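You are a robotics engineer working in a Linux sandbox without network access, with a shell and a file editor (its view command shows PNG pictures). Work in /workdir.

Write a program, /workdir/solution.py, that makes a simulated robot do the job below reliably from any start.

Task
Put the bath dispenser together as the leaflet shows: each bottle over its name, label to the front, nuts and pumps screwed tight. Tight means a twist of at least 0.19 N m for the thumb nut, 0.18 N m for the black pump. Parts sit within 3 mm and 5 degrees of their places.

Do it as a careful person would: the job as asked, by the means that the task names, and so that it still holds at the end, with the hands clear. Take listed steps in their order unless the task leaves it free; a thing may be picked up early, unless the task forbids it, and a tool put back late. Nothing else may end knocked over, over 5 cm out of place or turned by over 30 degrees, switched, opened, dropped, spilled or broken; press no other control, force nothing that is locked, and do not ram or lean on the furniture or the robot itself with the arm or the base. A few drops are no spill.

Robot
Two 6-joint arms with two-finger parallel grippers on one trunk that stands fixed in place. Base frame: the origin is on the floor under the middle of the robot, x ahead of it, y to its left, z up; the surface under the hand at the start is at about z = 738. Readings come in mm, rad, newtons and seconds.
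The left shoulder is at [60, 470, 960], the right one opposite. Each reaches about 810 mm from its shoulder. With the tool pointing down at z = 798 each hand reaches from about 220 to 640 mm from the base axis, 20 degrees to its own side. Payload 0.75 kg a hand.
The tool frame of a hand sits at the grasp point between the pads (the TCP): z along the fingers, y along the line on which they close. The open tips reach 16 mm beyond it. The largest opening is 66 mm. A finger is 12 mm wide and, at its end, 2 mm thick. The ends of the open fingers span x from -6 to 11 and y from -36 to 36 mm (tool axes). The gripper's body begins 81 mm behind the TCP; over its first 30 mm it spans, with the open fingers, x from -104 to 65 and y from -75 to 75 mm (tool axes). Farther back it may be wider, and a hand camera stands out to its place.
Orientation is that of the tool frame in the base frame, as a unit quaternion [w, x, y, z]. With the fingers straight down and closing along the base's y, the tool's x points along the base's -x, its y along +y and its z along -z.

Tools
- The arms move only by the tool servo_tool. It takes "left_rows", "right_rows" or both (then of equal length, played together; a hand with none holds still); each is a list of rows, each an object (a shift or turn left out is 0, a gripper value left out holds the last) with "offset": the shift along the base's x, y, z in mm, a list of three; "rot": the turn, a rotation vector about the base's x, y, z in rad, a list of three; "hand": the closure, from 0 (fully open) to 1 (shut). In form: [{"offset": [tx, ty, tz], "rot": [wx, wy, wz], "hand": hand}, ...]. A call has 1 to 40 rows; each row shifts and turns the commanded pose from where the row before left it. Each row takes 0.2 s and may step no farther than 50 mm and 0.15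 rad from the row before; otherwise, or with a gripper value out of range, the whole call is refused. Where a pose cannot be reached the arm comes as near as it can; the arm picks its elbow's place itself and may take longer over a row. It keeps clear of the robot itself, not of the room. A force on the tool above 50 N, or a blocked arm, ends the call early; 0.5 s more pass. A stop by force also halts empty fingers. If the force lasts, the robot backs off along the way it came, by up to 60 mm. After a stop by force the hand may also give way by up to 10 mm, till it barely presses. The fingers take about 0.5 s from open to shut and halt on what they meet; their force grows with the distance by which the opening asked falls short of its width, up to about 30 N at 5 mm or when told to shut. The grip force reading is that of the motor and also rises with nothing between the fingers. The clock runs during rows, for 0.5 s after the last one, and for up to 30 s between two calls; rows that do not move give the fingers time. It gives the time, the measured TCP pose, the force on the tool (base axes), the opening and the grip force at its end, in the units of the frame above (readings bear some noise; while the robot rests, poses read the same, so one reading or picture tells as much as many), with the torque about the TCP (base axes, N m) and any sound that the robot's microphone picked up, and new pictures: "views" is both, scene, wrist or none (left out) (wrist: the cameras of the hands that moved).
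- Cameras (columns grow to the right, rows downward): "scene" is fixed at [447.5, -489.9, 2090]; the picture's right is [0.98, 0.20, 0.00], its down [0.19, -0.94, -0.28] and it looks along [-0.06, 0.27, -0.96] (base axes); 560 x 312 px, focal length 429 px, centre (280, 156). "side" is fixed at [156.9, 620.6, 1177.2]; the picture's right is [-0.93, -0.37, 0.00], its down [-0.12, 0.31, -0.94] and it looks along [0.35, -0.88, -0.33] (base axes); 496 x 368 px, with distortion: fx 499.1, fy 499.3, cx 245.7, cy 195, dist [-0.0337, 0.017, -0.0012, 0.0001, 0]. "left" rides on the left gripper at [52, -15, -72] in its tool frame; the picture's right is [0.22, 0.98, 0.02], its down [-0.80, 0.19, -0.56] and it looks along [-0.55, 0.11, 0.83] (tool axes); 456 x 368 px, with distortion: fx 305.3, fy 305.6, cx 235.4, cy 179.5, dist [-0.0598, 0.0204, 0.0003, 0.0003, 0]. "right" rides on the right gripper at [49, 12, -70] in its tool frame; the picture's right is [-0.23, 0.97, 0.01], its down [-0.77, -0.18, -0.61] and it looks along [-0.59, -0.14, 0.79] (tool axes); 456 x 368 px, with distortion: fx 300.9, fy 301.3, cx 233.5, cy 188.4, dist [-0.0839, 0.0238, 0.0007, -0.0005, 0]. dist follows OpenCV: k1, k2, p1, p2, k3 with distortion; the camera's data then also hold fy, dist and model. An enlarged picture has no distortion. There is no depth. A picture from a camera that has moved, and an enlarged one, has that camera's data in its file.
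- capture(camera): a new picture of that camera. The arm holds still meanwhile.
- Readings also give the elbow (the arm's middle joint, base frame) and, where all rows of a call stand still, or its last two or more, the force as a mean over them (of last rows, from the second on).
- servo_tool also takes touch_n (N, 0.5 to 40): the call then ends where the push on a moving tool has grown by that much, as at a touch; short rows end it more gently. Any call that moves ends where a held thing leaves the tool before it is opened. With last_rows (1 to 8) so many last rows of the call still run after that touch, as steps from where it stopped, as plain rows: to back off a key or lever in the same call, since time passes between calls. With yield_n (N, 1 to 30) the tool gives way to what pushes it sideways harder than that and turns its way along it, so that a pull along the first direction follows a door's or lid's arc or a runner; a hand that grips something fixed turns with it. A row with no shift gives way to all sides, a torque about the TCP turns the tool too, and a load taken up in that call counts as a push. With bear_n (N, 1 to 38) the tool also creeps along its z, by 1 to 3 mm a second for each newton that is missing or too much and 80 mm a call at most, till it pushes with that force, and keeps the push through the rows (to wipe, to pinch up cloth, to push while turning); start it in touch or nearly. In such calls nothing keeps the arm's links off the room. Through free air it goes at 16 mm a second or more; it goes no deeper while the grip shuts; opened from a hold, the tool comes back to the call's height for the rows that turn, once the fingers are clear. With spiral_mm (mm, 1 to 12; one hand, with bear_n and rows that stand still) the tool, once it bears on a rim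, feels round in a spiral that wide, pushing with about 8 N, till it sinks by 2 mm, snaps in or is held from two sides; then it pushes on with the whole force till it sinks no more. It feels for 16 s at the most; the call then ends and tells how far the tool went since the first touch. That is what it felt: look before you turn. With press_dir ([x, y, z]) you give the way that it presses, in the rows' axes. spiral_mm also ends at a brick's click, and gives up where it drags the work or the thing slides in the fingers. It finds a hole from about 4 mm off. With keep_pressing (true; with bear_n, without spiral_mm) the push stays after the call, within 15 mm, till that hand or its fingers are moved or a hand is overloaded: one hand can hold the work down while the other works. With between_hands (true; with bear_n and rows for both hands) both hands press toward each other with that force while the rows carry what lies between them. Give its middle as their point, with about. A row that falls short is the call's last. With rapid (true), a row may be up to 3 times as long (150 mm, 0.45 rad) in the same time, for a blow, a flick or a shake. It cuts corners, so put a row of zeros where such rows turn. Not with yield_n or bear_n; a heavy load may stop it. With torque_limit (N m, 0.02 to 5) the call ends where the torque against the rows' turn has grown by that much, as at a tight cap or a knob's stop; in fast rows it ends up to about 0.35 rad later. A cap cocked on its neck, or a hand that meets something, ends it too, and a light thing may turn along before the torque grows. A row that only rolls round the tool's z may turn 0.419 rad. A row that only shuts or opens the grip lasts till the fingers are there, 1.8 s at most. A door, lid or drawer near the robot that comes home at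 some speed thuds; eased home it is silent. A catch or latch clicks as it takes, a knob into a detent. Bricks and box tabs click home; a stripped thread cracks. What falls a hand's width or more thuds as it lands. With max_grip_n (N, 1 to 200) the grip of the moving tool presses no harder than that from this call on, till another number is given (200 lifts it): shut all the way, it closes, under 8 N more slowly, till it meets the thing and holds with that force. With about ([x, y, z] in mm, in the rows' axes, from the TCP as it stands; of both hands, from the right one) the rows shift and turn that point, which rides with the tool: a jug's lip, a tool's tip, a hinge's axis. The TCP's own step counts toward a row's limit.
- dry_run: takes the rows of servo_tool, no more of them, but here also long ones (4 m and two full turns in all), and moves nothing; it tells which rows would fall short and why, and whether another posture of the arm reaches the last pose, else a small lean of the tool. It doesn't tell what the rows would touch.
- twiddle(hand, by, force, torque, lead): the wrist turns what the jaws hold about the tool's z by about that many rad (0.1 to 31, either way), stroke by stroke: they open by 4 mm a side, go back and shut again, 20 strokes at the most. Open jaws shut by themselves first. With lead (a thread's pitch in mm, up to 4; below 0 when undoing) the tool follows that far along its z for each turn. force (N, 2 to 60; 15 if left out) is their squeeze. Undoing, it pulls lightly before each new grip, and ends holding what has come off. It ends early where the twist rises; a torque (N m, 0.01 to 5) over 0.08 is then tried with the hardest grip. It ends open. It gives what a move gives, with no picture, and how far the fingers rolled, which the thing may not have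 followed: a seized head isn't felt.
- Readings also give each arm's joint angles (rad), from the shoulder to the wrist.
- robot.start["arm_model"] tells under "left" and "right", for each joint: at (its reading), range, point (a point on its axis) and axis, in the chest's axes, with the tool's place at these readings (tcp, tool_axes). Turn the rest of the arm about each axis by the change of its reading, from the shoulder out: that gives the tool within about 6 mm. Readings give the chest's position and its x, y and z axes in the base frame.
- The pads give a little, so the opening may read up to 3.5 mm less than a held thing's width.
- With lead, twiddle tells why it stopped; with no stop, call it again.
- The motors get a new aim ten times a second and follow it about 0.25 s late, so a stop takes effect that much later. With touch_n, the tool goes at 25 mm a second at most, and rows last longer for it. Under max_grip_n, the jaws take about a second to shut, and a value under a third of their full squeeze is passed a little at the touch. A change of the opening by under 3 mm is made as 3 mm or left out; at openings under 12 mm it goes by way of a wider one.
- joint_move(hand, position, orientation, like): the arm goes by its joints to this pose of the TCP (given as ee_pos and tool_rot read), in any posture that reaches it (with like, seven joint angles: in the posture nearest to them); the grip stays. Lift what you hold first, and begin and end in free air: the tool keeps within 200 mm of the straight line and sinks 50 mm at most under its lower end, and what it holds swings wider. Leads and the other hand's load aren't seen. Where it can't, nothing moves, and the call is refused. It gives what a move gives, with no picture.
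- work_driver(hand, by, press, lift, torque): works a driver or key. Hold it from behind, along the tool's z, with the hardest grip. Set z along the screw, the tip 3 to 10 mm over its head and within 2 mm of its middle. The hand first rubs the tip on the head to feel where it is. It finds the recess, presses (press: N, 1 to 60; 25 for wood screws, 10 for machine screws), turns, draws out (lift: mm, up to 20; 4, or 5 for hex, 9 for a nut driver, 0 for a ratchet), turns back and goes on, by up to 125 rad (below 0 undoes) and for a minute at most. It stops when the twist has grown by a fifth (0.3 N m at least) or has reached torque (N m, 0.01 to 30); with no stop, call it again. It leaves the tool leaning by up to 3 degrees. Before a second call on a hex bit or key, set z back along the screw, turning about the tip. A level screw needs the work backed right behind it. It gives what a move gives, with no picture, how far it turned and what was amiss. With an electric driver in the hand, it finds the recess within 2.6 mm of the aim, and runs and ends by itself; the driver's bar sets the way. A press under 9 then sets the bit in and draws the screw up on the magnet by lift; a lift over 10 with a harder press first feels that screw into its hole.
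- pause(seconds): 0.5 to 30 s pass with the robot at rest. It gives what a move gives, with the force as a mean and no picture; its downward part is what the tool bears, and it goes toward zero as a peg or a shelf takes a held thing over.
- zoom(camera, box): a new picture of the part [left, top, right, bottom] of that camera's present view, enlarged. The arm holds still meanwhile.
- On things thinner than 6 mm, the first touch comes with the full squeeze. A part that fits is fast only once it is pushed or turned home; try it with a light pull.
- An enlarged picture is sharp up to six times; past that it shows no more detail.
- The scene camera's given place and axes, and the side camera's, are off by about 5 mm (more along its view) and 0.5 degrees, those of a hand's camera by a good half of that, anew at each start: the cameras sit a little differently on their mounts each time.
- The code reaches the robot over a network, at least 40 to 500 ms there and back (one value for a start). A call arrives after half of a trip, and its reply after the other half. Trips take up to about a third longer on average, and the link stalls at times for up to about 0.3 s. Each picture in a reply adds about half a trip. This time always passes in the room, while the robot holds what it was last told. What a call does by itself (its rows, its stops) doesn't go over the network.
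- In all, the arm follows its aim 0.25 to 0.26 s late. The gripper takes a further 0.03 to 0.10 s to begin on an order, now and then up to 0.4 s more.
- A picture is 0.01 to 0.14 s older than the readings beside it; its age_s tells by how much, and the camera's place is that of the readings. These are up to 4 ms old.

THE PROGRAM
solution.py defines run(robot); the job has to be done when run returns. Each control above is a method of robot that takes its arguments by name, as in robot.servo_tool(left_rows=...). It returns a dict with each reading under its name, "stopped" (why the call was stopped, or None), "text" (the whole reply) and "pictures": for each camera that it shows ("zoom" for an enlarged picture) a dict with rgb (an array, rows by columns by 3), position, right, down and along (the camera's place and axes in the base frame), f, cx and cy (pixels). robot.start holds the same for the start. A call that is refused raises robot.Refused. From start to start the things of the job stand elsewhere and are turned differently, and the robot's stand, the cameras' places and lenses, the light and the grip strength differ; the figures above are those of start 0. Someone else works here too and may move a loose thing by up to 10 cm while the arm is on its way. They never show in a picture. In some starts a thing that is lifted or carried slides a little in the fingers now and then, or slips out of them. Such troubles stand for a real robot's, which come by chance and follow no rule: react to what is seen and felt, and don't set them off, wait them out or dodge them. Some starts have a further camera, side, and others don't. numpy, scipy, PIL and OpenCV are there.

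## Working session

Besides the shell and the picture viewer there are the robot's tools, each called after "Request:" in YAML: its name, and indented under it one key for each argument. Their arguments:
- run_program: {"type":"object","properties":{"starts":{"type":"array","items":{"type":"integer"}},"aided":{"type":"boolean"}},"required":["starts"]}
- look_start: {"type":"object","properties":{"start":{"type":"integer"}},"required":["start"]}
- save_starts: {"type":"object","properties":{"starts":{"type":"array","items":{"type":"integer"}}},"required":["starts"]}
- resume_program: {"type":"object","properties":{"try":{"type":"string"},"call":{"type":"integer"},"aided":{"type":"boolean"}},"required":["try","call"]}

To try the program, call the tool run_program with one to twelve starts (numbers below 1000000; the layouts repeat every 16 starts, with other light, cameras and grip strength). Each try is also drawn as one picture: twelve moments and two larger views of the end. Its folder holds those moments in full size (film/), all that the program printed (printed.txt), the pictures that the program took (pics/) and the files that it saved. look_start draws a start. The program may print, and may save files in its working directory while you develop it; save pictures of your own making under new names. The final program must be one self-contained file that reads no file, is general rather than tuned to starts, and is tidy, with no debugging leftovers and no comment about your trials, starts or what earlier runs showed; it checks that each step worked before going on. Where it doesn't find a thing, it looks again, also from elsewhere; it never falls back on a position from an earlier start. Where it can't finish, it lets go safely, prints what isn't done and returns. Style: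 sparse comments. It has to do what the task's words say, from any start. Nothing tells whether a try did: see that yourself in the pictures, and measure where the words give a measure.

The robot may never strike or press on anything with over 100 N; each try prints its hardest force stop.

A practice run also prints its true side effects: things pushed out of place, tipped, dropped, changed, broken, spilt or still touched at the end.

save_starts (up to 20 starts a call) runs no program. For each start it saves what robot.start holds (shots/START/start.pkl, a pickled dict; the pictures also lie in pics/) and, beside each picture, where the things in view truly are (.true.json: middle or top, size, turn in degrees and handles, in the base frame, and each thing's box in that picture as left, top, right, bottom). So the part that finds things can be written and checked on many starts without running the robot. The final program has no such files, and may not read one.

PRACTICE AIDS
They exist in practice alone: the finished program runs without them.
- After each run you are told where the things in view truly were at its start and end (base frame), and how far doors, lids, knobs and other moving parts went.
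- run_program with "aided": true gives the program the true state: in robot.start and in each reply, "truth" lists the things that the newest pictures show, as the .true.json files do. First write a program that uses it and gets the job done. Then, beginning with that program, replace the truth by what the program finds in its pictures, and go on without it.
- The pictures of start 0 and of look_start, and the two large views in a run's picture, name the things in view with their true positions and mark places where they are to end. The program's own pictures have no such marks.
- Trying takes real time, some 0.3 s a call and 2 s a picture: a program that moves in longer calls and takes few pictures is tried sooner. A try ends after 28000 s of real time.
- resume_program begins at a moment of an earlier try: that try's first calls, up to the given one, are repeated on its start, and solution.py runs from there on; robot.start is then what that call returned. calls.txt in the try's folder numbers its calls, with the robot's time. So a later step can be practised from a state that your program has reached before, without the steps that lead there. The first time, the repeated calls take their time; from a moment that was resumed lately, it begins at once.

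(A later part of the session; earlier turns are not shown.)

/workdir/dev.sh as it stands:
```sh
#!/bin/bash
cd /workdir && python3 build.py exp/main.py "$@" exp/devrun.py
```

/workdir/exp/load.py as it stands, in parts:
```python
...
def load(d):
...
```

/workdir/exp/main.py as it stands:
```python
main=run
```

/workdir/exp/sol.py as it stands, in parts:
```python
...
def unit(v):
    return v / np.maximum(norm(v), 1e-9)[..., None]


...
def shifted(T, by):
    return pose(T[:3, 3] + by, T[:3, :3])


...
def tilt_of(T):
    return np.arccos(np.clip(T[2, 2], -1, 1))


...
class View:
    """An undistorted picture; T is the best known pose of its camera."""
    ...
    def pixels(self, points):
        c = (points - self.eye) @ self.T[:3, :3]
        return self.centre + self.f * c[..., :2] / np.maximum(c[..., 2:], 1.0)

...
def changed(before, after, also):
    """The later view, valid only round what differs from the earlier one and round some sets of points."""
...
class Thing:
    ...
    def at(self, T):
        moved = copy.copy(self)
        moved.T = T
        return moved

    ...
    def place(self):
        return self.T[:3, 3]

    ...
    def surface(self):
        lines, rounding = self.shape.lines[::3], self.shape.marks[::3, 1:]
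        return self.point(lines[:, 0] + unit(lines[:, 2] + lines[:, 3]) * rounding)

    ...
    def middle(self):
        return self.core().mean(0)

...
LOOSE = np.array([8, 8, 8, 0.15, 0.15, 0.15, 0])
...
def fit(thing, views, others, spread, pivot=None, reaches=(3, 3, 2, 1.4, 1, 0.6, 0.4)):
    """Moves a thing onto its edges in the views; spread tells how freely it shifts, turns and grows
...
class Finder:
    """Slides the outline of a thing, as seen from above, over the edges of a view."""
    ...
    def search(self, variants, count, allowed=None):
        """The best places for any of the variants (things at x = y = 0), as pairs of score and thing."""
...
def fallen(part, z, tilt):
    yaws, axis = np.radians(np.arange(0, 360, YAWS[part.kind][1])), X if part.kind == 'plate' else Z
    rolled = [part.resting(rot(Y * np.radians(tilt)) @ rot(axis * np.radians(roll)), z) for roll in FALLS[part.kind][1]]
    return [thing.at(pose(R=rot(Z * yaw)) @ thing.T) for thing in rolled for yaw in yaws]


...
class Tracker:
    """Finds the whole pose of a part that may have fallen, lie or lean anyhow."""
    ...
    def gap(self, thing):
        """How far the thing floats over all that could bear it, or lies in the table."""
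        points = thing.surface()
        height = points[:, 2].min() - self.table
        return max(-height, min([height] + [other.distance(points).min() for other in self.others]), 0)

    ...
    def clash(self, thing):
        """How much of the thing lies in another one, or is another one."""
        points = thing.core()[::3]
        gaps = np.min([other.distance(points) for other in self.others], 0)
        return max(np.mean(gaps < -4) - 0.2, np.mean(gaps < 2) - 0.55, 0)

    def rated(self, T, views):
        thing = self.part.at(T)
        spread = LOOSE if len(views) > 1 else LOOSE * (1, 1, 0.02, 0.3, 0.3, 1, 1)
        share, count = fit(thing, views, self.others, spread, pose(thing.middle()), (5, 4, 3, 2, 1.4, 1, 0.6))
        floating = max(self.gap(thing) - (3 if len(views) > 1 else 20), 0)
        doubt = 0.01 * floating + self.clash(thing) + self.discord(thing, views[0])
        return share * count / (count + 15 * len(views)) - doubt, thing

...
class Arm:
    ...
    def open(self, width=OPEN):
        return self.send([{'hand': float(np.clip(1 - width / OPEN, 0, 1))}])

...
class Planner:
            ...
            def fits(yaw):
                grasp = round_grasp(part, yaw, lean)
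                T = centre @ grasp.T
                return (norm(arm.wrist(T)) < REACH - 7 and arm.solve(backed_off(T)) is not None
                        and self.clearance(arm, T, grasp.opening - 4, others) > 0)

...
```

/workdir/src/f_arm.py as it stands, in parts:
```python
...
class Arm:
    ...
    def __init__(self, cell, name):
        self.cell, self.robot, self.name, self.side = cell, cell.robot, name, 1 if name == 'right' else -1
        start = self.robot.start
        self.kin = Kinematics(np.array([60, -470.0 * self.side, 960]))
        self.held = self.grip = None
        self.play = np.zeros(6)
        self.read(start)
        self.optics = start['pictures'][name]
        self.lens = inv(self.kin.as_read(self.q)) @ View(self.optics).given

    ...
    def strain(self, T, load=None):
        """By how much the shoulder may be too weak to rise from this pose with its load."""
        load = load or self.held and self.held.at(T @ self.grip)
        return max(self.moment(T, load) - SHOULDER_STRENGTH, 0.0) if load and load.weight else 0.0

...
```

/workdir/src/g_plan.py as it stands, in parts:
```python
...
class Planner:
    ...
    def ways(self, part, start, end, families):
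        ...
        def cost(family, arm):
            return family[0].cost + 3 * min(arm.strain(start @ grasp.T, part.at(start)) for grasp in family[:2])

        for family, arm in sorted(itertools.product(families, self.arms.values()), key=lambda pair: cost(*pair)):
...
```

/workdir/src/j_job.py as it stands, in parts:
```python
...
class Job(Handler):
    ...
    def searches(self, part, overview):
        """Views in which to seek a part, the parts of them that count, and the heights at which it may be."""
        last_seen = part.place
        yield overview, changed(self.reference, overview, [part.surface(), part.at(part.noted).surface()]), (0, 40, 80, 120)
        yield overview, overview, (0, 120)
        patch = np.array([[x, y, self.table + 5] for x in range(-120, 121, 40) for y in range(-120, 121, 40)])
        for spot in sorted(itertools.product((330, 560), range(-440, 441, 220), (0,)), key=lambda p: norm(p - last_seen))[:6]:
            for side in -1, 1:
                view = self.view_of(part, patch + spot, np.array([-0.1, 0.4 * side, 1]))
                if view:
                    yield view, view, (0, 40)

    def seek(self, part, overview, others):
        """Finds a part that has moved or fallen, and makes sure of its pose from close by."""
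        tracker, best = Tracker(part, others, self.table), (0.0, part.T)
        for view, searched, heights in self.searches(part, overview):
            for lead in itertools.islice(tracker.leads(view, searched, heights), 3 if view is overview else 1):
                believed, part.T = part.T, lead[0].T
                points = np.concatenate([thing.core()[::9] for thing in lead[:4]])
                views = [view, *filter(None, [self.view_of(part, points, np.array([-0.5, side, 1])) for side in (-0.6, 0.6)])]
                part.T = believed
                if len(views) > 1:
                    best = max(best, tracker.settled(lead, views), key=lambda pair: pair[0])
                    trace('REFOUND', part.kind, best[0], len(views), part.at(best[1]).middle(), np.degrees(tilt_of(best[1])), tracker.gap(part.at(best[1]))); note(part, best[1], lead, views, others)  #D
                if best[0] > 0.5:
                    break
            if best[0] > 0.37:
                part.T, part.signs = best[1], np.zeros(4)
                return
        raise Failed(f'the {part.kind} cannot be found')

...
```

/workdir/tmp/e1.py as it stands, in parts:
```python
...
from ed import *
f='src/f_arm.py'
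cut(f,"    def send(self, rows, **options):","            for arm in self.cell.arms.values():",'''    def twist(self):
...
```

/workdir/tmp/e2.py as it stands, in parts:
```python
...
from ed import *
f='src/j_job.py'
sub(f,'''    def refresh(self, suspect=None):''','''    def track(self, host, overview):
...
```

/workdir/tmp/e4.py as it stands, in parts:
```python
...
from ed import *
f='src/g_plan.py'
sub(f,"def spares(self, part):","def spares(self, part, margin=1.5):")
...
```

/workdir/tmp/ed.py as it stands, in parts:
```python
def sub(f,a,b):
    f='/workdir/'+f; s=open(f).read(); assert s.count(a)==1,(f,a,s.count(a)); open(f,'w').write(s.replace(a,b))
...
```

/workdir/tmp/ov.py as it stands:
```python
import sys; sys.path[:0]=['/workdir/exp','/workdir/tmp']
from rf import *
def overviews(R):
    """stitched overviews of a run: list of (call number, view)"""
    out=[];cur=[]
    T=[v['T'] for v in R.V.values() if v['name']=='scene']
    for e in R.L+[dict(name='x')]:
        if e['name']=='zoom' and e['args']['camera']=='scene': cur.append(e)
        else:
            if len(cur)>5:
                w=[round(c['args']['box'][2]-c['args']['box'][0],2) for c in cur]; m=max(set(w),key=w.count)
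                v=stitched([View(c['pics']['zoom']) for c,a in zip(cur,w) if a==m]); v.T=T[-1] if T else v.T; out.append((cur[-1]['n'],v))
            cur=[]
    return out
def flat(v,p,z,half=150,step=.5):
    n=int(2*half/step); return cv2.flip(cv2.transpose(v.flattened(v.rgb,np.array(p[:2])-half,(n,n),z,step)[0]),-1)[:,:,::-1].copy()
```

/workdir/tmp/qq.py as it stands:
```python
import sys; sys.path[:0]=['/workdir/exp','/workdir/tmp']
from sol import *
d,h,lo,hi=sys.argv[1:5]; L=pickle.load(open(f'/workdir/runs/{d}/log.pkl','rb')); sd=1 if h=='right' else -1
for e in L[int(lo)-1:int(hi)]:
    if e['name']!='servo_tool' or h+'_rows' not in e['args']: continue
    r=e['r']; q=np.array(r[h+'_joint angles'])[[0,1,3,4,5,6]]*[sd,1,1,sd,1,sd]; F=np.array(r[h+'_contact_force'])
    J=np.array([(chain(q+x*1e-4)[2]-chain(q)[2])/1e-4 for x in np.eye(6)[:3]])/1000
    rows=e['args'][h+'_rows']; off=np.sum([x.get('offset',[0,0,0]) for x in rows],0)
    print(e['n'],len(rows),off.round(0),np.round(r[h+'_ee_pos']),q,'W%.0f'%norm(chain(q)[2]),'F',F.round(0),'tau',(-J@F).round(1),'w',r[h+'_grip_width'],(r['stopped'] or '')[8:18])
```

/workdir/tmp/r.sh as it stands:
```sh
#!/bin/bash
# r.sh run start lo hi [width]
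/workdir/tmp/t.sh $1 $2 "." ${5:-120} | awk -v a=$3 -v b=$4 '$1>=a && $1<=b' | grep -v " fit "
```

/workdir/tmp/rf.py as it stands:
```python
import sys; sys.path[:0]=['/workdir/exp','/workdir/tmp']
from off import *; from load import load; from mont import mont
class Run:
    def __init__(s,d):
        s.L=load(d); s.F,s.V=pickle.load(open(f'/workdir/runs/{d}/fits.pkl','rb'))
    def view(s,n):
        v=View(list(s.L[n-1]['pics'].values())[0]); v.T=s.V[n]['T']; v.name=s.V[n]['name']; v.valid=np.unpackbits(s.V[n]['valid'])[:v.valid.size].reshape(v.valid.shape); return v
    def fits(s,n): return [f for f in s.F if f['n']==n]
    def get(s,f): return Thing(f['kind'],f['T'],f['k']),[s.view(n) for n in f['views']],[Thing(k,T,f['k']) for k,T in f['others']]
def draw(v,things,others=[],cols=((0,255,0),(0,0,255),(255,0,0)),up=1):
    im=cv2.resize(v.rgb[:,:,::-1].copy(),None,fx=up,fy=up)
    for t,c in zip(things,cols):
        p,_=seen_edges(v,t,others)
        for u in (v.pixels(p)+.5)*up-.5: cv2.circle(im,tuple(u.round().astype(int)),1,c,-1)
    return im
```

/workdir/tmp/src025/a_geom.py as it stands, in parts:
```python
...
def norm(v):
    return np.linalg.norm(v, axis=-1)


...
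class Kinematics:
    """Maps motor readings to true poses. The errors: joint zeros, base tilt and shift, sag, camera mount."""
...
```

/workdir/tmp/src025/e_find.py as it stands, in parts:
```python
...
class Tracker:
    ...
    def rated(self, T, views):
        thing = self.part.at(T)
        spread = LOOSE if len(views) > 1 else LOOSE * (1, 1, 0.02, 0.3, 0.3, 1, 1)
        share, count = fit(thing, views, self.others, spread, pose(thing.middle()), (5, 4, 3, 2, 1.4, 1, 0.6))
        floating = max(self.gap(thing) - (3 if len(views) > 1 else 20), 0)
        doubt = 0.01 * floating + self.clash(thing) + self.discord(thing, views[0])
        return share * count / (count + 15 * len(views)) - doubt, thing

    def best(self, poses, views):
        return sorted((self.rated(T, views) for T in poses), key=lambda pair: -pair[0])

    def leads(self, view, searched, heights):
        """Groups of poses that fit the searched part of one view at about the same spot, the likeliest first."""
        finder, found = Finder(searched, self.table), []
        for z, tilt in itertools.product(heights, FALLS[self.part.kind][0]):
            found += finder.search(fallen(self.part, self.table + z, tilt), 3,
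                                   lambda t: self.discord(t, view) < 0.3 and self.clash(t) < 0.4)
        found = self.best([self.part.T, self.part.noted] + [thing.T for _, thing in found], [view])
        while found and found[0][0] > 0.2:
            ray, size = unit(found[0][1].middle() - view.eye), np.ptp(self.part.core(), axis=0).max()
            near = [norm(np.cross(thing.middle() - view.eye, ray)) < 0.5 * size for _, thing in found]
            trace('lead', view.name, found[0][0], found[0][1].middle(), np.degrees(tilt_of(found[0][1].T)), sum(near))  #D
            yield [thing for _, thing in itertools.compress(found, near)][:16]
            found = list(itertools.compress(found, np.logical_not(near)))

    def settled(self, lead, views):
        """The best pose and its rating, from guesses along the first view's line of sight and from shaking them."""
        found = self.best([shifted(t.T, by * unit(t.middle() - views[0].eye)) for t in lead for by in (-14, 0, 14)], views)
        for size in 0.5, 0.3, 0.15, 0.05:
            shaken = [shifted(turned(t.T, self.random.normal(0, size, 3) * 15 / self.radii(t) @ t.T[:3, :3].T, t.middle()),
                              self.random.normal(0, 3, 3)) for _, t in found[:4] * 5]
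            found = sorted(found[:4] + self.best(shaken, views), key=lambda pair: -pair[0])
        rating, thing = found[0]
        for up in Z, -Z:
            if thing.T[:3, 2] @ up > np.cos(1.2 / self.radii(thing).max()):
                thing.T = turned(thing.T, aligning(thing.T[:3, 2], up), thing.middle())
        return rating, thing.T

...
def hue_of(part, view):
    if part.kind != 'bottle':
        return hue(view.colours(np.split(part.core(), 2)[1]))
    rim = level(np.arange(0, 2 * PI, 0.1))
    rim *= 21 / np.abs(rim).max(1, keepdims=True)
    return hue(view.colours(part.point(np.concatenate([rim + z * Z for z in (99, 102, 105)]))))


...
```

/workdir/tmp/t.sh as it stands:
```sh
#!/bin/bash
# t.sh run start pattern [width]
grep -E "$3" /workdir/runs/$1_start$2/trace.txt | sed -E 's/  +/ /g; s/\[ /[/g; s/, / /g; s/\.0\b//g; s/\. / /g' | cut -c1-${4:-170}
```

```bash
cd /workdir && tmp/r.sh 026 56 346 392 | grep -E "lead|check plate|REFOUND"; cat > tmp/rs3.py <<'E'
import sys; sys.path[:0]=['/workdir/exp','/workdir/tmp']
from ov import *
R=Run('026_start56'); O=overviews(R); print([n for n,_ in O])
v=[v for n,v in O if n>346][0]; ref=[v for n,v in O if n<346][-1]
N=pickle.load(open('/workdir/runs/026_start56/notes.pkl','rb'))[0]
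o=[Thing(*t) for t in N['others']]; t=Thing('plate',N['T'],N['k']); f=R.fits(339)[0]; t0=Thing('plate',f['T'],N['k']); 
print(N['hue'],hue_of(t0,v),hue_of(t0,ref),hue_of(t0.at(shifted(t0.T,np.array([-13,-11,0]))),v))
im=draw(v,[t,t0],o); u=v.pixels(t0.place).astype(int)
cv2.imwrite('/workdir/tmp/m.png',np.hstack([i[max(u[1]-300,0):,max(u[0]-330,0):][:600,:560] for i in (ref.rgb[:,:,::-1],im)]))
pickle.dump((v,ref,N,t0.T),open('/workdir/tmp/rs3.pkl','wb'))
E
python3 build.py - ; python3 tmp/rs3.py; grep -n "def hue_of" -A12 src/e_find.py; grep -n "def hue" -A5 src/e_find.py | head -8
```

```text
362 473 lead scene 0.52 [481.42 -222.46 798.67] 35.87 50
368 518 REFOUND plate 0.37 3 [415.74 -179.63 956.18] 47.15 0.76
385 557 lead scene 0.52 [497.2 -229.53 762.93] 32.35 50
391 601 REFOUND plate 0.39 3 [417.32 -181.39 951.39] 40.97 4.92
[12, 108, 181, 258, 332, 362, 385, 411, 434, 457, 480, 503, 526, 552, 578, 601]
[ 0.08 -0.04 -0.04] [ 0.08 -0.04 -0.04] [ 0.08 -0.04 -0.05] [ 0.08 -0.04 -0.04]
238:def hue_of(part, view):
239-    if part.kind != 'bottle':
240-        return hue(view.colours(np.split(part.core(), 2)[1]))
241-    rim = level(np.arange(0, 2 * PI, 0.1))
242-    rim *= 21 / np.abs(rim).max(1, keepdims=True)
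243-    return hue(view.colours(part.point(np.concatenate([rim + z * Z for z in (99, 102, 105)]))))
244-
245-
246-def assign(seen, known):
247-    """For each seen hue the index of the known one that it is; one may be unseen."""
248-    seen, known = np.array(seen), np.array(known)
249-    if np.isnan(seen[:, 0]).sum() > 1:
250-        raise Failed('the name tags cannot be read')
233:def hue(colours):
234-    logs = np.log(np.reshape(colours, (-1, 3)) + 8)
235-    return np.median(logs - logs.mean(1, keepdims=True), axis=0)
236-
237-
238:def hue_of(part, view):
239-    if part.kind != 'bottle':
240-        return hue(view.colours(np.split(part.core(), 2)[1]))
```

View /workdir/tmp/m.png

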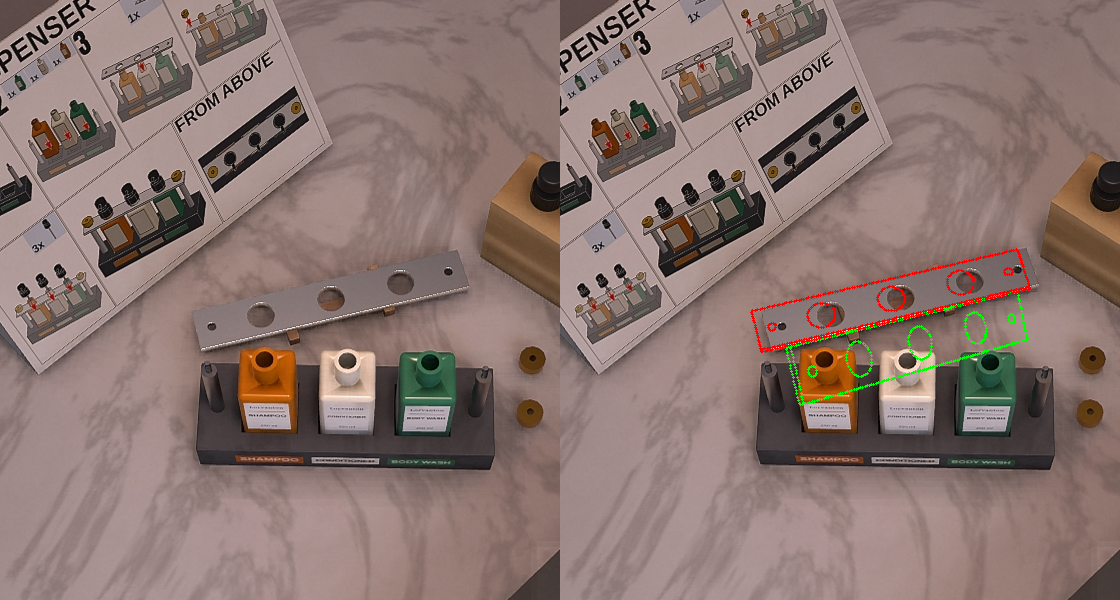

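```bash
cd /workdir && cat > tmp/rs4.py <<'E'
import sys; sys.path[:0]=['/workdir/exp','/workdir/tmp']
from ov import *
v,ref,N,T0=pickle.load(open('/workdir/tmp/rs3.pkl','rb')); o=[Thing(*t) for t in N['others']]; table=o[0].place[2]
p=Thing('plate',T0,N['k']); p.hue=N['hue']; tr=Tracker(p,o,table)
true=shifted(T0,np.array([-6,-8,0]))
def show(T,views):
    r,t=tr.rated(T,views); s=fit(t.at(t.T),views,o,LOOSE/100,None,(.6,)); print('%.2f'%r,t.middle().round(),round(np.degrees(tilt_of(t.T))),'share %.2f n %d clash %.2f gap %.1f'%(*s,tr.clash(t),tr.gap(t)))
show(true,[v])
for T in N['lead'][:16]: show(T,[v])
R=Run('026_start56'); vs=[v]
for n,name,T,valid in N['views'][1:]:
    w=View(list(R.L[n-1]['pics'].values())[0]); w.T=T; w.name=name; w.valid=np.unpackbits(valid)[:w.valid.size].reshape(w.valid.shape); vs.append(w)
print('3 views'); show(true,vs); show(N['T'],vs)
S=changed(ref,v,[p.surface()]); F=Finder(S,table)
for z in 0,12: print([(round(s,2),t.middle().round()) for s,t in F.search(fallen(p,table+z,0),3)])
E
python3 tmp/rs4.py
```

```text
0.42 [ 533. -268.  760.] 4 share 0.43 n 506 clash 0.00 gap 0.0
0.51 [ 482. -221.  799.] 33 share 0.54 n 379 clash 0.00 gap 0.0
0.52 [ 493. -238.  763.] 28 share 0.55 n 372 clash 0.00 gap 0.0
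0.50 [ 455. -225.  843.] 28 share 0.51 n 448 clash 0.00 gap 0.0
0.49 [ 472. -235.  803.] 28 share 0.51 n 449 clash 0.00 gap 0.0
0.49 [ 481. -217.  803.] 28 share 0.51 n 390 clash 0.00 gap 0.0
0.49 [ 469. -203.  839.] 34 share 0.51 n 399 clash 0.00 gap 0.0
0.48 [ 464. -207.  843.] 28 share 0.50 n 397 clash 0.00 gap 0.0
0.48 [ 491. -205.  799.] 34 share 0.50 n 385 clash 0.00 gap 2.6
0.47 [ 437. -198.  901.] 36 share 0.48 n 509 clash 0.00 gap 0.0
0.48 [ 482. -258.  763.] 28 share 0.50 n 408 clash 0.00 gap 0.0
0.46 [ 451. -213.  861.] 38 share 0.48 n 483 clash 0.00 gap 0.0
0.47 [ 422. -185.  941.] 38 share 0.49 n 516 clash 0.00 gap 0.0
0.47 [ 441. -214.  879.] 31 share 0.49 n 440 clash 0.00 gap 0.0
0.47 [ 462. -236.  821.] 38 share 0.49 n 452 clash 0.00 gap 0.0
0.46 [ 459. -223.  839.] 31 share 0.48 n 442 clash 0.00 gap 0.0
0.46 [ 453. -192.  879.] 34 share 0.48 n 421 clash 0.00 gap 0.0
3 views
0.47 [ 534. -269.  759.] 2 share 0.49 n 1456 clash 0.00 gap 0.0
0.37 [ 416. -179.  955.] 47 share 0.40 n 794 clash 0.00 gap 1.2
[(0.32, array([ 538., -272.,  748.])), (0.22, array([ 494., -240.,  763.])), (0.22, array([ 484., -258.,  763.]))]
[(0.35, array([ 534., -268.,  760.])), (0.21, array([ 498., -334.,  760.])), (0.21, array([ 480., -254.,  775.]))]
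```

```bash
cd /workdir && grep -l "notes.pkl" tmp/*.py; ls runs/*/notes.pkl | wc -l; df -h /workdir | tail -1; grep -h -A1 REFOUND runs/02[3-6]*/trace.txt | grep -v "^--" | sed -E 's/[][(),]/ /g' | awk '$3=="REFOUND"{k=$4;r=$5;x=$7;y=$8;z=$9;t=$10} $3=="TRUE"{d=sqrt((x-$4)^2+(y-$5)^2+(z-$6)^2); printf "%s %.2f d%.0f t%.0f/%s\n",k,r,d,t,$7}' | sort | awk '{printf "%s; ",$0}' | cut -c1-3000
```

```text
tmp/hue.py
tmp/rs3.py
tmp/x.py
26
/dev/vda        252G  8.2G   74G  11% /
bottle 0.37 d33 t86/90; bottle 0.37 d33 t87/90; bottle 0.37 d34 t87/90; bottle 0.39 d34 t89/90; bottle 0.41 d7 t91/90; bottle 0.43 d7 t91/90; bottle 0.44 d33 t90/90; bottle 0.44 d34 t90/90; bottle 0.44 d34 t90/90; bottle 0.44 d4 t90/90; bottle 0.44 d4 t90/90; bottle 0.44 d4 t90/90; bottle 0.45 d34 t90/90; bottle 0.45 d34 t90/90; bottle 0.46 d34 t90/90; bottle 0.47 d5 t0/0; bottle 0.51 d7 t0/0; bottle 0.53 d6 t91/90; bottle 0.54 d6 t0/0; bottle 0.55 d5 t90/90; bottle 0.55 d6 t0/0; bottle 0.56 d5 t90/90; bottle 0.56 d7 t0/0; bottle 0.57 d5 t90/90; bottle 0.57 d5 t90/90; bottle 0.58 d5 t0/0; bottle 0.58 d5 t90/90; bottle 0.59 d6 t0/0; bottle 0.59 d6 t0/0; bottle 0.59 d6 t0/0; bottle 0.60 d5 t0/0; bottle 0.60 d5 t90/90; bottle 0.60 d7 t0/0; bottle 0.61 d5 t90/90; bottle 0.62 d5 t90/90; bottle 0.62 d5 t90/90; bottle 0.63 d5 t90/90; bottle 0.63 d7 t0/0; bottle 0.64 d5 t90/90; bottle 0.64 d5 t90/90; bottle 0.65 d6 t0/0; bottle 0.66 d5 t90/90; bottle 0.66 d5 t90/90; bottle 0.66 d5 t90/90; bottle 0.66 d6 t0/0; bottle 0.68 d5 t90/90; nut 0.54 d875 t180/; nut 0.55 d875 t180/; nut 0.69 d4 t0/0; plate 0.37 d244 t47/0; plate 0.38 d231 t44/0; plate 0.38 d232 t46/0; plate 0.39 d238 t41/0; plate 0.40 d234 t38/0; plate 0.40 d235 t39/0; plate 0.40 d239 t39/0; plate 0.40 d241 t39/0; plate 0.41 d247 t50/0; plate 0.44 d238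 t42/0; plate 0.44 d244 t44/0; plate 0.54 d5 t1/0; plate 0.55 d2 t1/0; plate 0.56 d3 t0/0; plate 0.57 d1 t3/3; plate 0.58 d2 t3/3; plate 0.58 d6 t0/0; plate 0.59 d6 t1/0; plate 0.62 d3 t13/13; pump 0.31 d17 t33/0; pump 0.31 d17 t33/0; pump 0.31 d99 t15/98; pump 0.31 d99 t15/98; pump 0.32 d15 t3/0; pump 0.32 d15 t3/0; pump 0.32 d17 t0/0; pump 0.33 d100 t81/0; pump 0.33 d13 t4/0; pump 0.33 d13 t4/0; pump 0.33 d13 t4/0; pump 0.33 d15 t4/0; pump 0.33 d15 t4/0; pump 0.33 d17 t7/0; pump 0.33 d19 t7/0; pump 0.33 d19 t8/0; pump 0.33 d25 t8/0; pump 0.33 d54 t4/0; pump 0.33 d65 t103/98; pump 0.33 d93 t10/7; pump 0.33 d93 t10/7; pump 0.33 d97 t162/1; pump 0.34 d67 t33/0; pump 0.35 d297 t110/0; pump 0.35 d297 t110/0; pump 0.36 d101 t83/0; pump 0.36 d101 t83/0; pump 0.36 d47 t3/0; pump 0.36 d53 t95/0; pump 0.36 d53 t95/0; pump 0.36 d63 t15/0; pump 0.36 d68 t104/98; pump 0.36 d68 t104/98; pump 0.36 d68 t104/98; pump 0.36 d82 t103/98; pump 0.36 d82 t103/98; pump 0.37 d291 t47/0; pump 0.37 d292 t44/0; pump 0.37 d44 t96/98; pump 0.37 d44 t97/98; pump 0.37 d57 t25/0; pump 0.37 d57 t25/0; pump 0.38 d281 t118/0; pump 0.38 d281 t118/0; pump 0.38 d44 t101/98; pump 0.38 d44 t97/98; pump 0.38 d44 t98/98; pump 0.38 d44 t98/98; pump 0.39 d19 t175/7; pump 0.39 d49 t86/7; pump 0.39 d54 t46/0; pump 0.40 d268 t31/0; pump 0.40 d282 t118/0; pump 0.40 d292 t113/0; pump 0.40 d292 t113/0; pump 0.40 d292 t113/0; pump 0.40 d53 t103/98; pump 0.40 d53 t103/98; pump 0.41 d249 t148/0; pump 0.41 d304 t108/0; pump 0.41 d304 t108/0; pump 0.41 d304 t108/0; pump 0.42 d245 t148/0; pump 0.42 d293 t42/0; pump 0.42 d293 t42/0; pump 0.43 d246 t146/0; pump 0.43 d52 t2/0; pump 0.43 d52 t2/0; pump 0.47 
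```

```bash
cd /workdir && cat > tmp/e5.py <<'E'
import sys; sys.path[:0]=['/workdir/tmp']
from ed import *
f='src/e_find.py'
sub(f,"doubt = 0.01 * floating + self.clash(thing)","doubt = 0.01 * floating + 0.07 * abs(np.sin(2 * tilt_of(thing.T))) + self.clash(thing)")
sub(f,"yield [thing for _, thing in itertools.compress(found, near)][:16]","yield [thing for _, thing in itertools.compress(found, near)]")
sub(f,"""        found = self.best([shifted(t.T, by * unit(t.middle() - views[0].eye)) for t in lead for by in (-14, 0, 14)], views)
""","""        deeper = [shifted(t.T, by * unit(t.middle() - views[0].eye)) for t in lead[:24] for by in (-14, 14)]
        found = self.best([t.T for t in lead] + deeper, views)
""")
f='src/j_job.py'
sub(f,"for view, searched, heights in self.searches(part, overview):","for stage, (view, searched, heights) in enumerate(self.searches(part, overview)):")
sub(f,"if best[0] > 0.37:","if best[0] > max(0.47 - 0.025 * stage, 0.37):")
sub(f,"part.at(part.noted).surface()]), (0, 40, 80, 120)","part.at(part.noted).surface()]), (0, 12, 40, 80, 120)")
E
python3 tmp/e5.py; python3 build.py -; cat >> tmp/rs4.py <<'E'
print('---'); t0=time.time()
for S,h in (S,(0,12,40,80,120)),(v,(0,120)):
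  for lead in itertools.islice(tr.leads(v,S,h),2):
    r,T=tr.settled(lead,vs); print(len(lead),lead[0].middle().round(),round(r,2),p.at(T).middle().round(),round(np.degrees(tilt_of(T))),round(time.time()-t0))
E
python3 tmp/rs4.py | sed -n '/---/,$p'; tmp/t.sh 026 50 "LEG|TROUBLE" 130 | grep -B1 TROUBLE;  tmp/t.sh 026 58 "LEG|TROUBLE|HAUL|WEIGHT|!!" 110 | head -30
```

```text
---
62 [ 493. -238.  763.] 0.48 [ 534. -269.  759.] 1 78
15 [ 763. -126.  846.] 0.6 [ 763. -114.  846.] 57 128
4 [ 533. -268.  760.] 0.53 [ 534. -268.  760.] 3 145
201 349 LEG bottle left lean 25 w 49.68 [0 0 86.52] [576.35 179.68 739.81] [330.65 -15.13 738.41] tilt [0 0.] margin 8
214 372 TROUBLE in carry the bottle slid through the fingers
218 378 TROUBLE something is under the hand
--
353 659 LEG plate right lean 20 w 43.72 [0 0 5.2] [303.14 2.44 739.82] [495.5 -2.69 859.49] tilt [0 0.] margin 8
368 684 TROUBLE in carry the plate slipped out of the fingers
368 684 TROUBLE the plate slipped out of the fingers
94 122 LEG bottle left lean -5 w 52.55 [0 0 89.66] [459.49 176.32 731.78] [476.16 45.64 746.72] tilt [0 0.] ma
105 164 WEIGHT 6.57 6.57 32.27
137 205 LEG bottle left lean -25 w 52.55 [0 0 91.23] [566.41 254.04 731.78] [481.44 -30.22 746.77] tilt [0 0.]
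149 226 WEIGHT 5.59 6.57 29.37
159 244 !! stopped in row 5 (left hand): the force on the tool passed its limit at 50 N (the readings are from
160 246 TROUBLE in carry something is under the hand
161 248 !! stopped in row 3 (left hand): the force on the tool passed its limit at 50 N (the readings are from
162 250 !! stopped in row 6 (left hand): the force on the tool passed its limit at 50 N (the readings are from
163 252 !! stopped in row 9 (left hand): the force on the tool passed its limit at 50 N (the readings are from
164 256 !! stopped in row 16 (left hand): the force on the tool passed its limit at 50 N (the readings are fro
164 256 TROUBLE the arm was stopped on its way
192 350 LEG bottle right lean 45 w 52.55 [0 0 92.2] [478.86 -27.47 746.78] [323.92 2.42 730.45] tilt [0 0.] ma
203 373 HAUL 1.12 [0 0 0.]
205 376 WEIGHT 5.57 6.57 32.32
219 394 LEG bottle right lean 20 w 52.55 [0 0 90.89] [323.6 5.29 730.53] [480.98 -29.84 746.85] tilt [0 0.] ma
230 407 WEIGHT 5.77 6.57 30.44
264 457 LEG bottle left lean 0 w 52.55 [0 0 89.19] [351.5 200.94 731.78] [324.05 -2.18 730.45] tilt [0 0.] mar
275 477 WEIGHT 6.87 6.87 34.33
289 497 LEG bottle right lean 20 w 52.55 [0 0 90.89] [324.94 -2.56 730.51] [483.81 -103.63 746.79] tilt [0 0.]
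302 522 WEIGHT 5.76 6.87 32.25
334 560 LEG plate left lean 30 w 58.86 [116.67 -2.63 0.71] [615.07 44.32 742.92] [319.89 15.26 731.77] tilt [0
358 601 LEG plate right lean 20 w 46.25 [0 0 5.23] [319.62 11.91 731.77] [479.12 -28 858.42] tilt [0 0.] margi
412 670 LEG nut right lean 0 w 26.28 [0 0 8.26] [401.15 -203.03 731.77] [305.03 -0.01 731.77] tilt [0 0.] marg
437 722 LEG nut left lean 0 w 26.28 [0 0 8.26] [305.61 3.02 731.78] [470.38 100.49 869.48] tilt [0 0.] margin 
541 943 !! stopped in row 8 (left hand): the torque grew by the amount asked; the commanded pose is now the me
564 967 LEG nut right lean 25 w 26.28 [0 0 8.46] [642.34 -169.57 731.77] [487.66 -156.37 869.45] tilt [0 0.] m
681 1204 !! stopped in row 14 (right hand): the torque grew by the amount asked; the commanded pose is now the
703 1225 LEG pump right lean 40 w 33.63 [0 0 9.2] [421.02 -383.01 842.14] [474.8 47.82 875.82] tilt [0 0.] mar
773 1382 !! stopped in row 37 (left hand): the torque grew by the amount asked; the commanded pose is now the 
844 1531 !! stopped in row 24 (left hand): the torque grew by the amount asked; the commanded pose is now the 
```

```bash
cd /workdir && tmp/r.sh 026 58 149 164 90 | grep -v label; python3 tmp/qq.py 026_start58 left 149 167 | sed -E 's/  +/ /g; s/\[ /[/g; s/\. / /g'; tmp/t.sh 026 36 "LEG b|HAUL|WEIGHT|50 N" 90 | head -14;  tmp/t.sh 026 60 "LEG|50 N" 110 | grep -B1 "50 N"
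```

```text
149 226 WEIGHT 5.59 6.57 29.37
151 226 locate bottle 0.64 [-0.2 -0.1 -0.1 0 -0.4 -0 ]
151 226 LOW 30
155 240 locate bottle 0.8 [-0.7 -0.1 0.9 -0.1 0.5 -0 ]
157 240 locate stand 0.7 [-0.4 -0.4 0.1 -0 -0 0.1]
157 240 settle 1.8 -7.4
158 243 settle 1.9 -6.4
159 244 !! stopped in row 5 (left hand): the force on the tool passed its limit at 50 N (t
160 246 settle 5 -14.9
160 246 TROUBLE in carry something is under the hand
160 246 LOW None
161 248 !! stopped in row 3 (left hand): the force on the tool passed its limit at 50 N (t
162 250 !! stopped in row 6 (left hand): the force on the tool passed its limit at 50 N (t
163 252 !! stopped in row 9 (left hand): the force on the tool passed its limit at 50 N (t
164 256 !! stopped in row 16 (left hand): the force on the tool passed its limit at 50 N (
164 256 TROUBLE the arm was stopped on its way
149 7 [-1 1 45.] [562 262 869.] [-0.3 0.53 1.52 -0.37 0.74 -2.43] W478 F [4 -1 -15.] tau [-0.1 -7.3 -3.3] w 50.7 
152 39 [-87 -288 15.] [480 -28 898.] [-0.77 1 0.56 -0.35 1.26 -2.42] W596 F [-21 19 -8.] tau [0.3 -1.2 -2.2] w 50.7 
153 2 [3 0 -3.] [483 -27 896.] [-0.77 1.02 0.54 -0.35 1.27 -2.42] W597 F [-20 20 -7.] tau [-0 -1 -2.] w 50.7 
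158 5 [2 -1 19.] [485 -28 895.] [-0.76 1.02 0.54 -0.35 1.25 -2.42] W597 F [17 -16 -8.] tau [-0.1 -7.2 -2.4] w 50.7 
159 5 [-2 1 -7.] [482 -24 872.] [-0.76 1.02 0.6 -0.35 1.22 -2.4 ] W594 F [-15 12 -6.] tau [0.7 -1.9 -2.1] w 50.7 in row 5 (
160 6 [4 -5 49.] [488 -28 903.] [-0.76 1.02 0.51 -0.34 1.27 -2.42] W598 F [20 -19 -5.] tau [-0.2 -6 -1.8] w 50.7 
161 39 [77 288 -13.] [484 -25 891.] [-0.76 1.02 0.54 -0.34 1.27 -2.42] W597 F [-19 18 -7.] tau [-0.1 -1 -1.9] w 50.7 in row 3 (
162 39 [-49 80 164.] [483 -24 883.] [-0.76 1.02 0.55 -0.34 1.26 -2.42] W596 F [-3 3 -3.] tau [-0.1 -1.1 -0.8] w 50.7 in row 6 (
163 39 [-17 17 97.] [486 -25 893.] [-0.76 1.02 0.53 -0.33 1.27 -2.43] W598 F [-4 4 -3.] tau [0 -1.3 -1 ] w 50.7 in row 9 (
164 39 [-3 1 50.] [484 -24 887.] [-0.76 1.03 0.53 -0.33 1.28 -2.43] W597 F [-7 6 -4.] tau [0.3 -1.2 -1.1] w 50.7 in row 16 
166 3 [-0 0 -9.] [482 -24 878.] [-0.77 1.04 0.53 -0.33 1.28 -2.42] W597 F [2 -2 -1.] tau [0.1 -0.9 -0.3] w 50.7 
167 3 [-1 1 -8.] [482 -23 867.] [-0.77 1.05 0.56 -0.33 1.25 -2.41] W596 F [8 -8 -3.] tau [0.4 -2.8 -0.8] w 50.7 
109 124 LEG bottle left lean 15 w 51.05 [0 0 88.04] [512.42 313.2 745.83] [499.02 36.81 76
120 167 WEIGHT 6.85 6.85 31.09
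156 217 LEG bottle left lean -35 w 51.05 [0 0 89.33] [567.34 248.27 745.82] [509.52 -36.04
167 239 WEIGHT 6.77 6.85 26.33
177 257 !! stopped in row 2 (left hand): the force on the tool passed its limit at 50 N (t
209 295 LEG bottle left lean 35 w 51.05 [0 0 89.33] [399.86 33.97 745.83] [337.35 -18.8 74
220 320 WEIGHT 6.58 6.85 26.99
234 343 LEG bottle right lean 15 w 51.05 [0 0 88.04] [337.54 -21.3 744.67] [519.79 -108.72
246 368 WEIGHT 7.42 7.42 26.46
247 381 LEG bottle right lean 50 w 46.45 [0 0 82.32] [567.97 -4 745.27] [304.88 -25.93 744.1 ] tilt [0 0.] mar
262 412 !! stopped in row 2 (right hand): the force on the tool passed its limit at 50 N (the readings are fro
264 417 !! stopped in row 6 (right hand): the force on the tool passed its limit at 50 N (the readings are fro
```

```bash
cd /workdir && grep -n "^[A-Z_, ]* = " src/a_geom.py && cat > tmp/e6.py <<'E'
import sys; sys.path[:0]=['/workdir/tmp']
from ed import *
f='src/e_find.py'
sub(f,"""        doubt = 0.01 * floating + 0.07 * abs(np.sin(2 * tilt_of(thing.T))) + self.clash(thing)""","""        remote = max(norm((np.abs(thing.middle()) - SHOULDER)[:2]) - 725, 0)
        leaning = abs(np.sin(2 * tilt_of(thing.T)))
        doubt = 0.01 * floating + 0.004 * remote + 0.07 * leaning + self.clash(thing)""")
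sub('src/f_arm.py',"Kinematics(np.array([60, -470.0 * self.side, 960]))","Kinematics(SHOULDER * (1, -self.side, 1))")
f='src/g_plan.py'
sub(f,"""            return family[0].cost + 3 * min(arm.strain(start @ grasp.T, part.at(start)) for grasp in family[:2])
""","""            taking, leaving = [min(arm.strain(T @ grasp.T, part.at(T)) for grasp in family[:2]) for T in (start, end)]
            return family[0].cost + 3 * taking + 0.8 * max(leaving - 0.8, 0)
""")
E
python3 tmp/e6.py; sed -n 84,104p src/a_geom.py
```

```text
16:X, Y, Z = np.eye(3)
17:PI = np.pi
55:    T = np.eye(4)
73:    R = rot(vector)
103:UPPER_ARM = np.array([59.55, 0, 300])
104:FOREARM, HAND = 300.0, 199.8
105:BEND = np.arctan2(UPPER_ARM[0], UPPER_ARM[2])
106:FLANGE = np.array([[0, 0, 1], [0, 1, 0], [-1, 0, 0.0]])
107:Q_MIN = np.array([-2.0, -1.2, 0.42, -2.0, 0.2, -2.98])
108:Q_MAX = np.array([2.0, 1.17, 2.75, 2.0, 2.12, 2.98])
115:    R = waist @ rot(Y * (q[1] + q[2] - PI / 2))
117:    R = R @ rot(X * q[3]) @ rot(Y * q[4]) @ rot(X * q[5])
128:    M = (rot(Z * heading(wrist)) @ rot(Y * (lift + fold + BEND - PI / 2))).T @ T[:3, :3] @ FLANGE.T
139:    SPREAD = np.r_[0.03, 0.01, 0.015, 0.05, 0.03, 0.03, 0.008, 0.008, 1.5, 1.5, 1.5, 0.003, 0.003,
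141:    LENS = np.array([50.0, 0, -70])
    return heading(T[:3, 0])


def twist_of(T):
    """The share of a turn that is about the vertical."""
    return np.arctan2(T[1, 0] - T[0, 1], T[0, 0] + T[1, 1])


def tilt_of(T):
    return np.arccos(np.clip(T[2, 2], -1, 1))


def tool_axes(yaw, lean=0.0, side=0.0):
    """Fingers down, then leaned so that they point along yaw; side leans them across it."""
    return rot(Z * yaw) @ rot(-Y * lean) @ rot(X * side) @ np.diag([-1.0, 1, -1])


# ---------------------------------------------------------------- kinematics

UPPER_ARM = np.array([59.55, 0, 300])
FOREARM, HAND = 300.0, 199.8
```

```bash
cd /workdir && sed -i 's/^UPPER_ARM = np.array(\[59.55, 0, 300\])/SHOULDER, UPPER_ARM = np.array([60, 470, 960.0]), np.array([59.55, 0, 300])/' src/a_geom.py && python3 build.py - && sed -i 's/,(v,(0,120)):/,:/' tmp/rs4.py && (timeout 500 python3 tmp/rs4.py | sed -n '/---/,$p') ; cat tmp/par.sh; head -c 900 tmp/plan.py
```

```text
---
62 [ 493. -238.  763.] 0.48 [ 534. -269.  759.] 1 87
#!/bin/bash
cd /workdir; (python3 $1 0 1 2 3 4 5 6 7 > tmp/o1.txt 2>&1 &  python3 $1 8 9 10 11 12 13 14 15 > tmp/o2.txt 2>&1; wait); cat tmp/o1.txt tmp/o2.txt
import sys; sys.path[:0]=['/workdir/exp']
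from off import *
SEED=int(os.environ.get('SEED',0)); ONLY=os.environ.get('ONLY','bnp')
def bring(P,t,goal,out):
    s=t.kind[:2]+':'
    for n in P.every('nut') if t.kind not in LEAD else []:
        if P.hemmed_in(n,t,goal): bring(P,n,None,out)
    for leg in range(4):
        try: w=P.next_leg(t,goal); a,g,to=w.arm,w.grasp,w.end
        except Failed:
            s+='FAIL'; t.T=t.T if goal is None else goal; break
        s+='%s%d'%(a.name[0].upper(),round(np.degrees(g.lean)))+('n' if t.kind=='bottle' and g.width<30 else '')+('@%d'%abs(apply(g.T,(PAD_X,0,13))[0])+'h'*g.in_hole+('D%d'%norm(to[:3,3]-t.place))*(g.lift==0)+'s'*int(abs(g.T[2,1])>.01) if t.kind=='plate' else '')+'!'*MARGINS.index(P.margin)
        try:
            a.q=a.kin.joints(t.T@g.T); a.held,a.grip,a.width=t,inv(g.T),g.width; a.rounding=0*Z
            h=P.haul(a) if t.kind=='
```

```bash
cd /workdir && time (ONLY=b SHORT=1 LOW=1 timeout 560 tmp/par.sh tmp/plan.py | cut -c1-170); ./dev.sh
```

```text
0 bo:L35H60[602/136>585/38 1s]R0[212/59>219/67 0s] bo:R0[470/144>256/59 0s] bo:L0[151/38>157/38 0s]R0[554/150>362/49 0s] pl:R10@35[283/155>245/138 0s] 15s
1 bo:L50H60[560/136>360/63 0s]R25[190/61>190/71 0s] bo:L0[616/138>484/40 0s]R0[260/81>224/69 0s] bo:L0[144/40>157/40 0s]R0[455/144>287/85 1s] pl:R35@26S0.1[282/158>246/14
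2 bo:L-40[541/136>583/46 1s] bo:L30[510/147>None 2s] bo:L25[582/135>366/39 0s]R0[429/131>None 2s] pl:R40@110hS0.4[670/157>None 2s]R15@25[366/155>298/133 1s] 26s
3 bo:R30[230/79>187/64 0s] bo:L0[646/137>433/38 0s]R5[180/59>189/67 0s] bo:L0[361/60>318/38 0s]R0[401/127>214/61 0s] pl:R30@34[243/142>232/140 0s] 16s
4 bo:L25[497/136>None 2s] bo:L15[686/156>446/40 0s]R25[369/115>247/65 0s] bo:L15[77/40>77/40 0s]R15[427/130>262/53 0s] pl:L25@127D47L35@36S0.3[313/162>271/152 0s] 25s
5 bo:L-25H59[644/137>551/39 0s]R5[228/77>206/61 0s] bo:L0[538/131>385/79 0s]R0[412/127>254/59 0s] bo:L0[115/37>124/37 0s]R0[535/147>323/52 0s] pl:R5@105h[607/152>532/114 
6 bo:L0[453/131>None 2s] bo:L50H10[725/155>565/63 1s]L15[383/113>229/56 0s] bo:L0[615/135>399/37 0s]R30[394/124>239/54 0s] pl:R40@105hs[607/152>493/116 1s]L20@0[324/149>2
7 bo:L0[609/120>428/38 0s]L35[462/130>299/60 0s] bo:L0[696/138>531/38 0s]R30[251/60>251/60 0s] bo:L0[166/38>179/38 0s]R10[542/150>298/51 0s] pl:L35@108h[621/154>508/109 1
8 bo:L10[487/131>295/40 0s]R0[307/99>218/68 0s] bo:L35H100[503/134>330/40 0s]R0[414/131>250/62 0s] bo:L20[172/40>204/40 0s]R0[489/148>277/55 0s] pl:R10@26[316/163>262/144
9 bo:L15[558/137>431/41 0s]R25[367/117>234/62 0s] bo:L0[130/42>141/42 0s]R5[439/133>249/71 0s] bo:L45H60[377/64>356/49 0s]R0[544/153>310/64 0s] pl:R25@27[311/164>277/151 
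10 bo:L25[356/127>234/74 0s] bo:L20[641/155>375/49 0s]R25[391/129>204/66 0s] bo:L0[215/41>223/41 0s]R5[414/131>248/64 0s] pl:L35@116h[591/156>498/137 2s]R20@0[334/155>286
11 bo:L40[306/117>150/70 0s] bo:L35[396/61>378/44 0s]R25[395/115>265/56 0s] bo:L0[444/39>465/39 0s]R0[506/147>262/53 0s] pl:R5@109hs[568/151>503/127 1s]R20@0[346/153>285/
12 bo:L0[323/36>339/36 0s]R0[394/125>213/59 0s] bo:L15[196/57>161/36 0s]R0[428/128>258/57 0s] bo:R50S0.7[472/114>340/69 0s]R0[482/131>318/52 0s] nu:R20[729/138>528/46 0s]
13 bo:L-35H50[555/136>504/77 1s]L20[382/127>197/69 0s] bo:L5[492/132>290/50 0s]R10[286/97>199/64 0s] bo:L0[251/40>264/40 0s]R0[405/129>215/67 0s] pl:R-15@0S0.1[588/153>52
14 bo:L0[276/37>285/37 0s]R15[501/131>370/54 0s] bo:L55nH60S1.0[654/137>486/71 1s]R0[364/97>287/51 0s] bo:R10[463/131>358/71 1s] nu:R10[659/135>464/54 0s] pl:R20@24[608/1
15 bo:L0[427/126>359/80 1s] bo:L15[630/137>641/44 2s] bo:L0[148/36>157/36 0s]R0[429/128>235/54 0s] pl:L15@114D48sL25@33[298/144>269/133 0s] 22s
real	3m1.118s
user	5m47.457s
sys	0m1.738s
```

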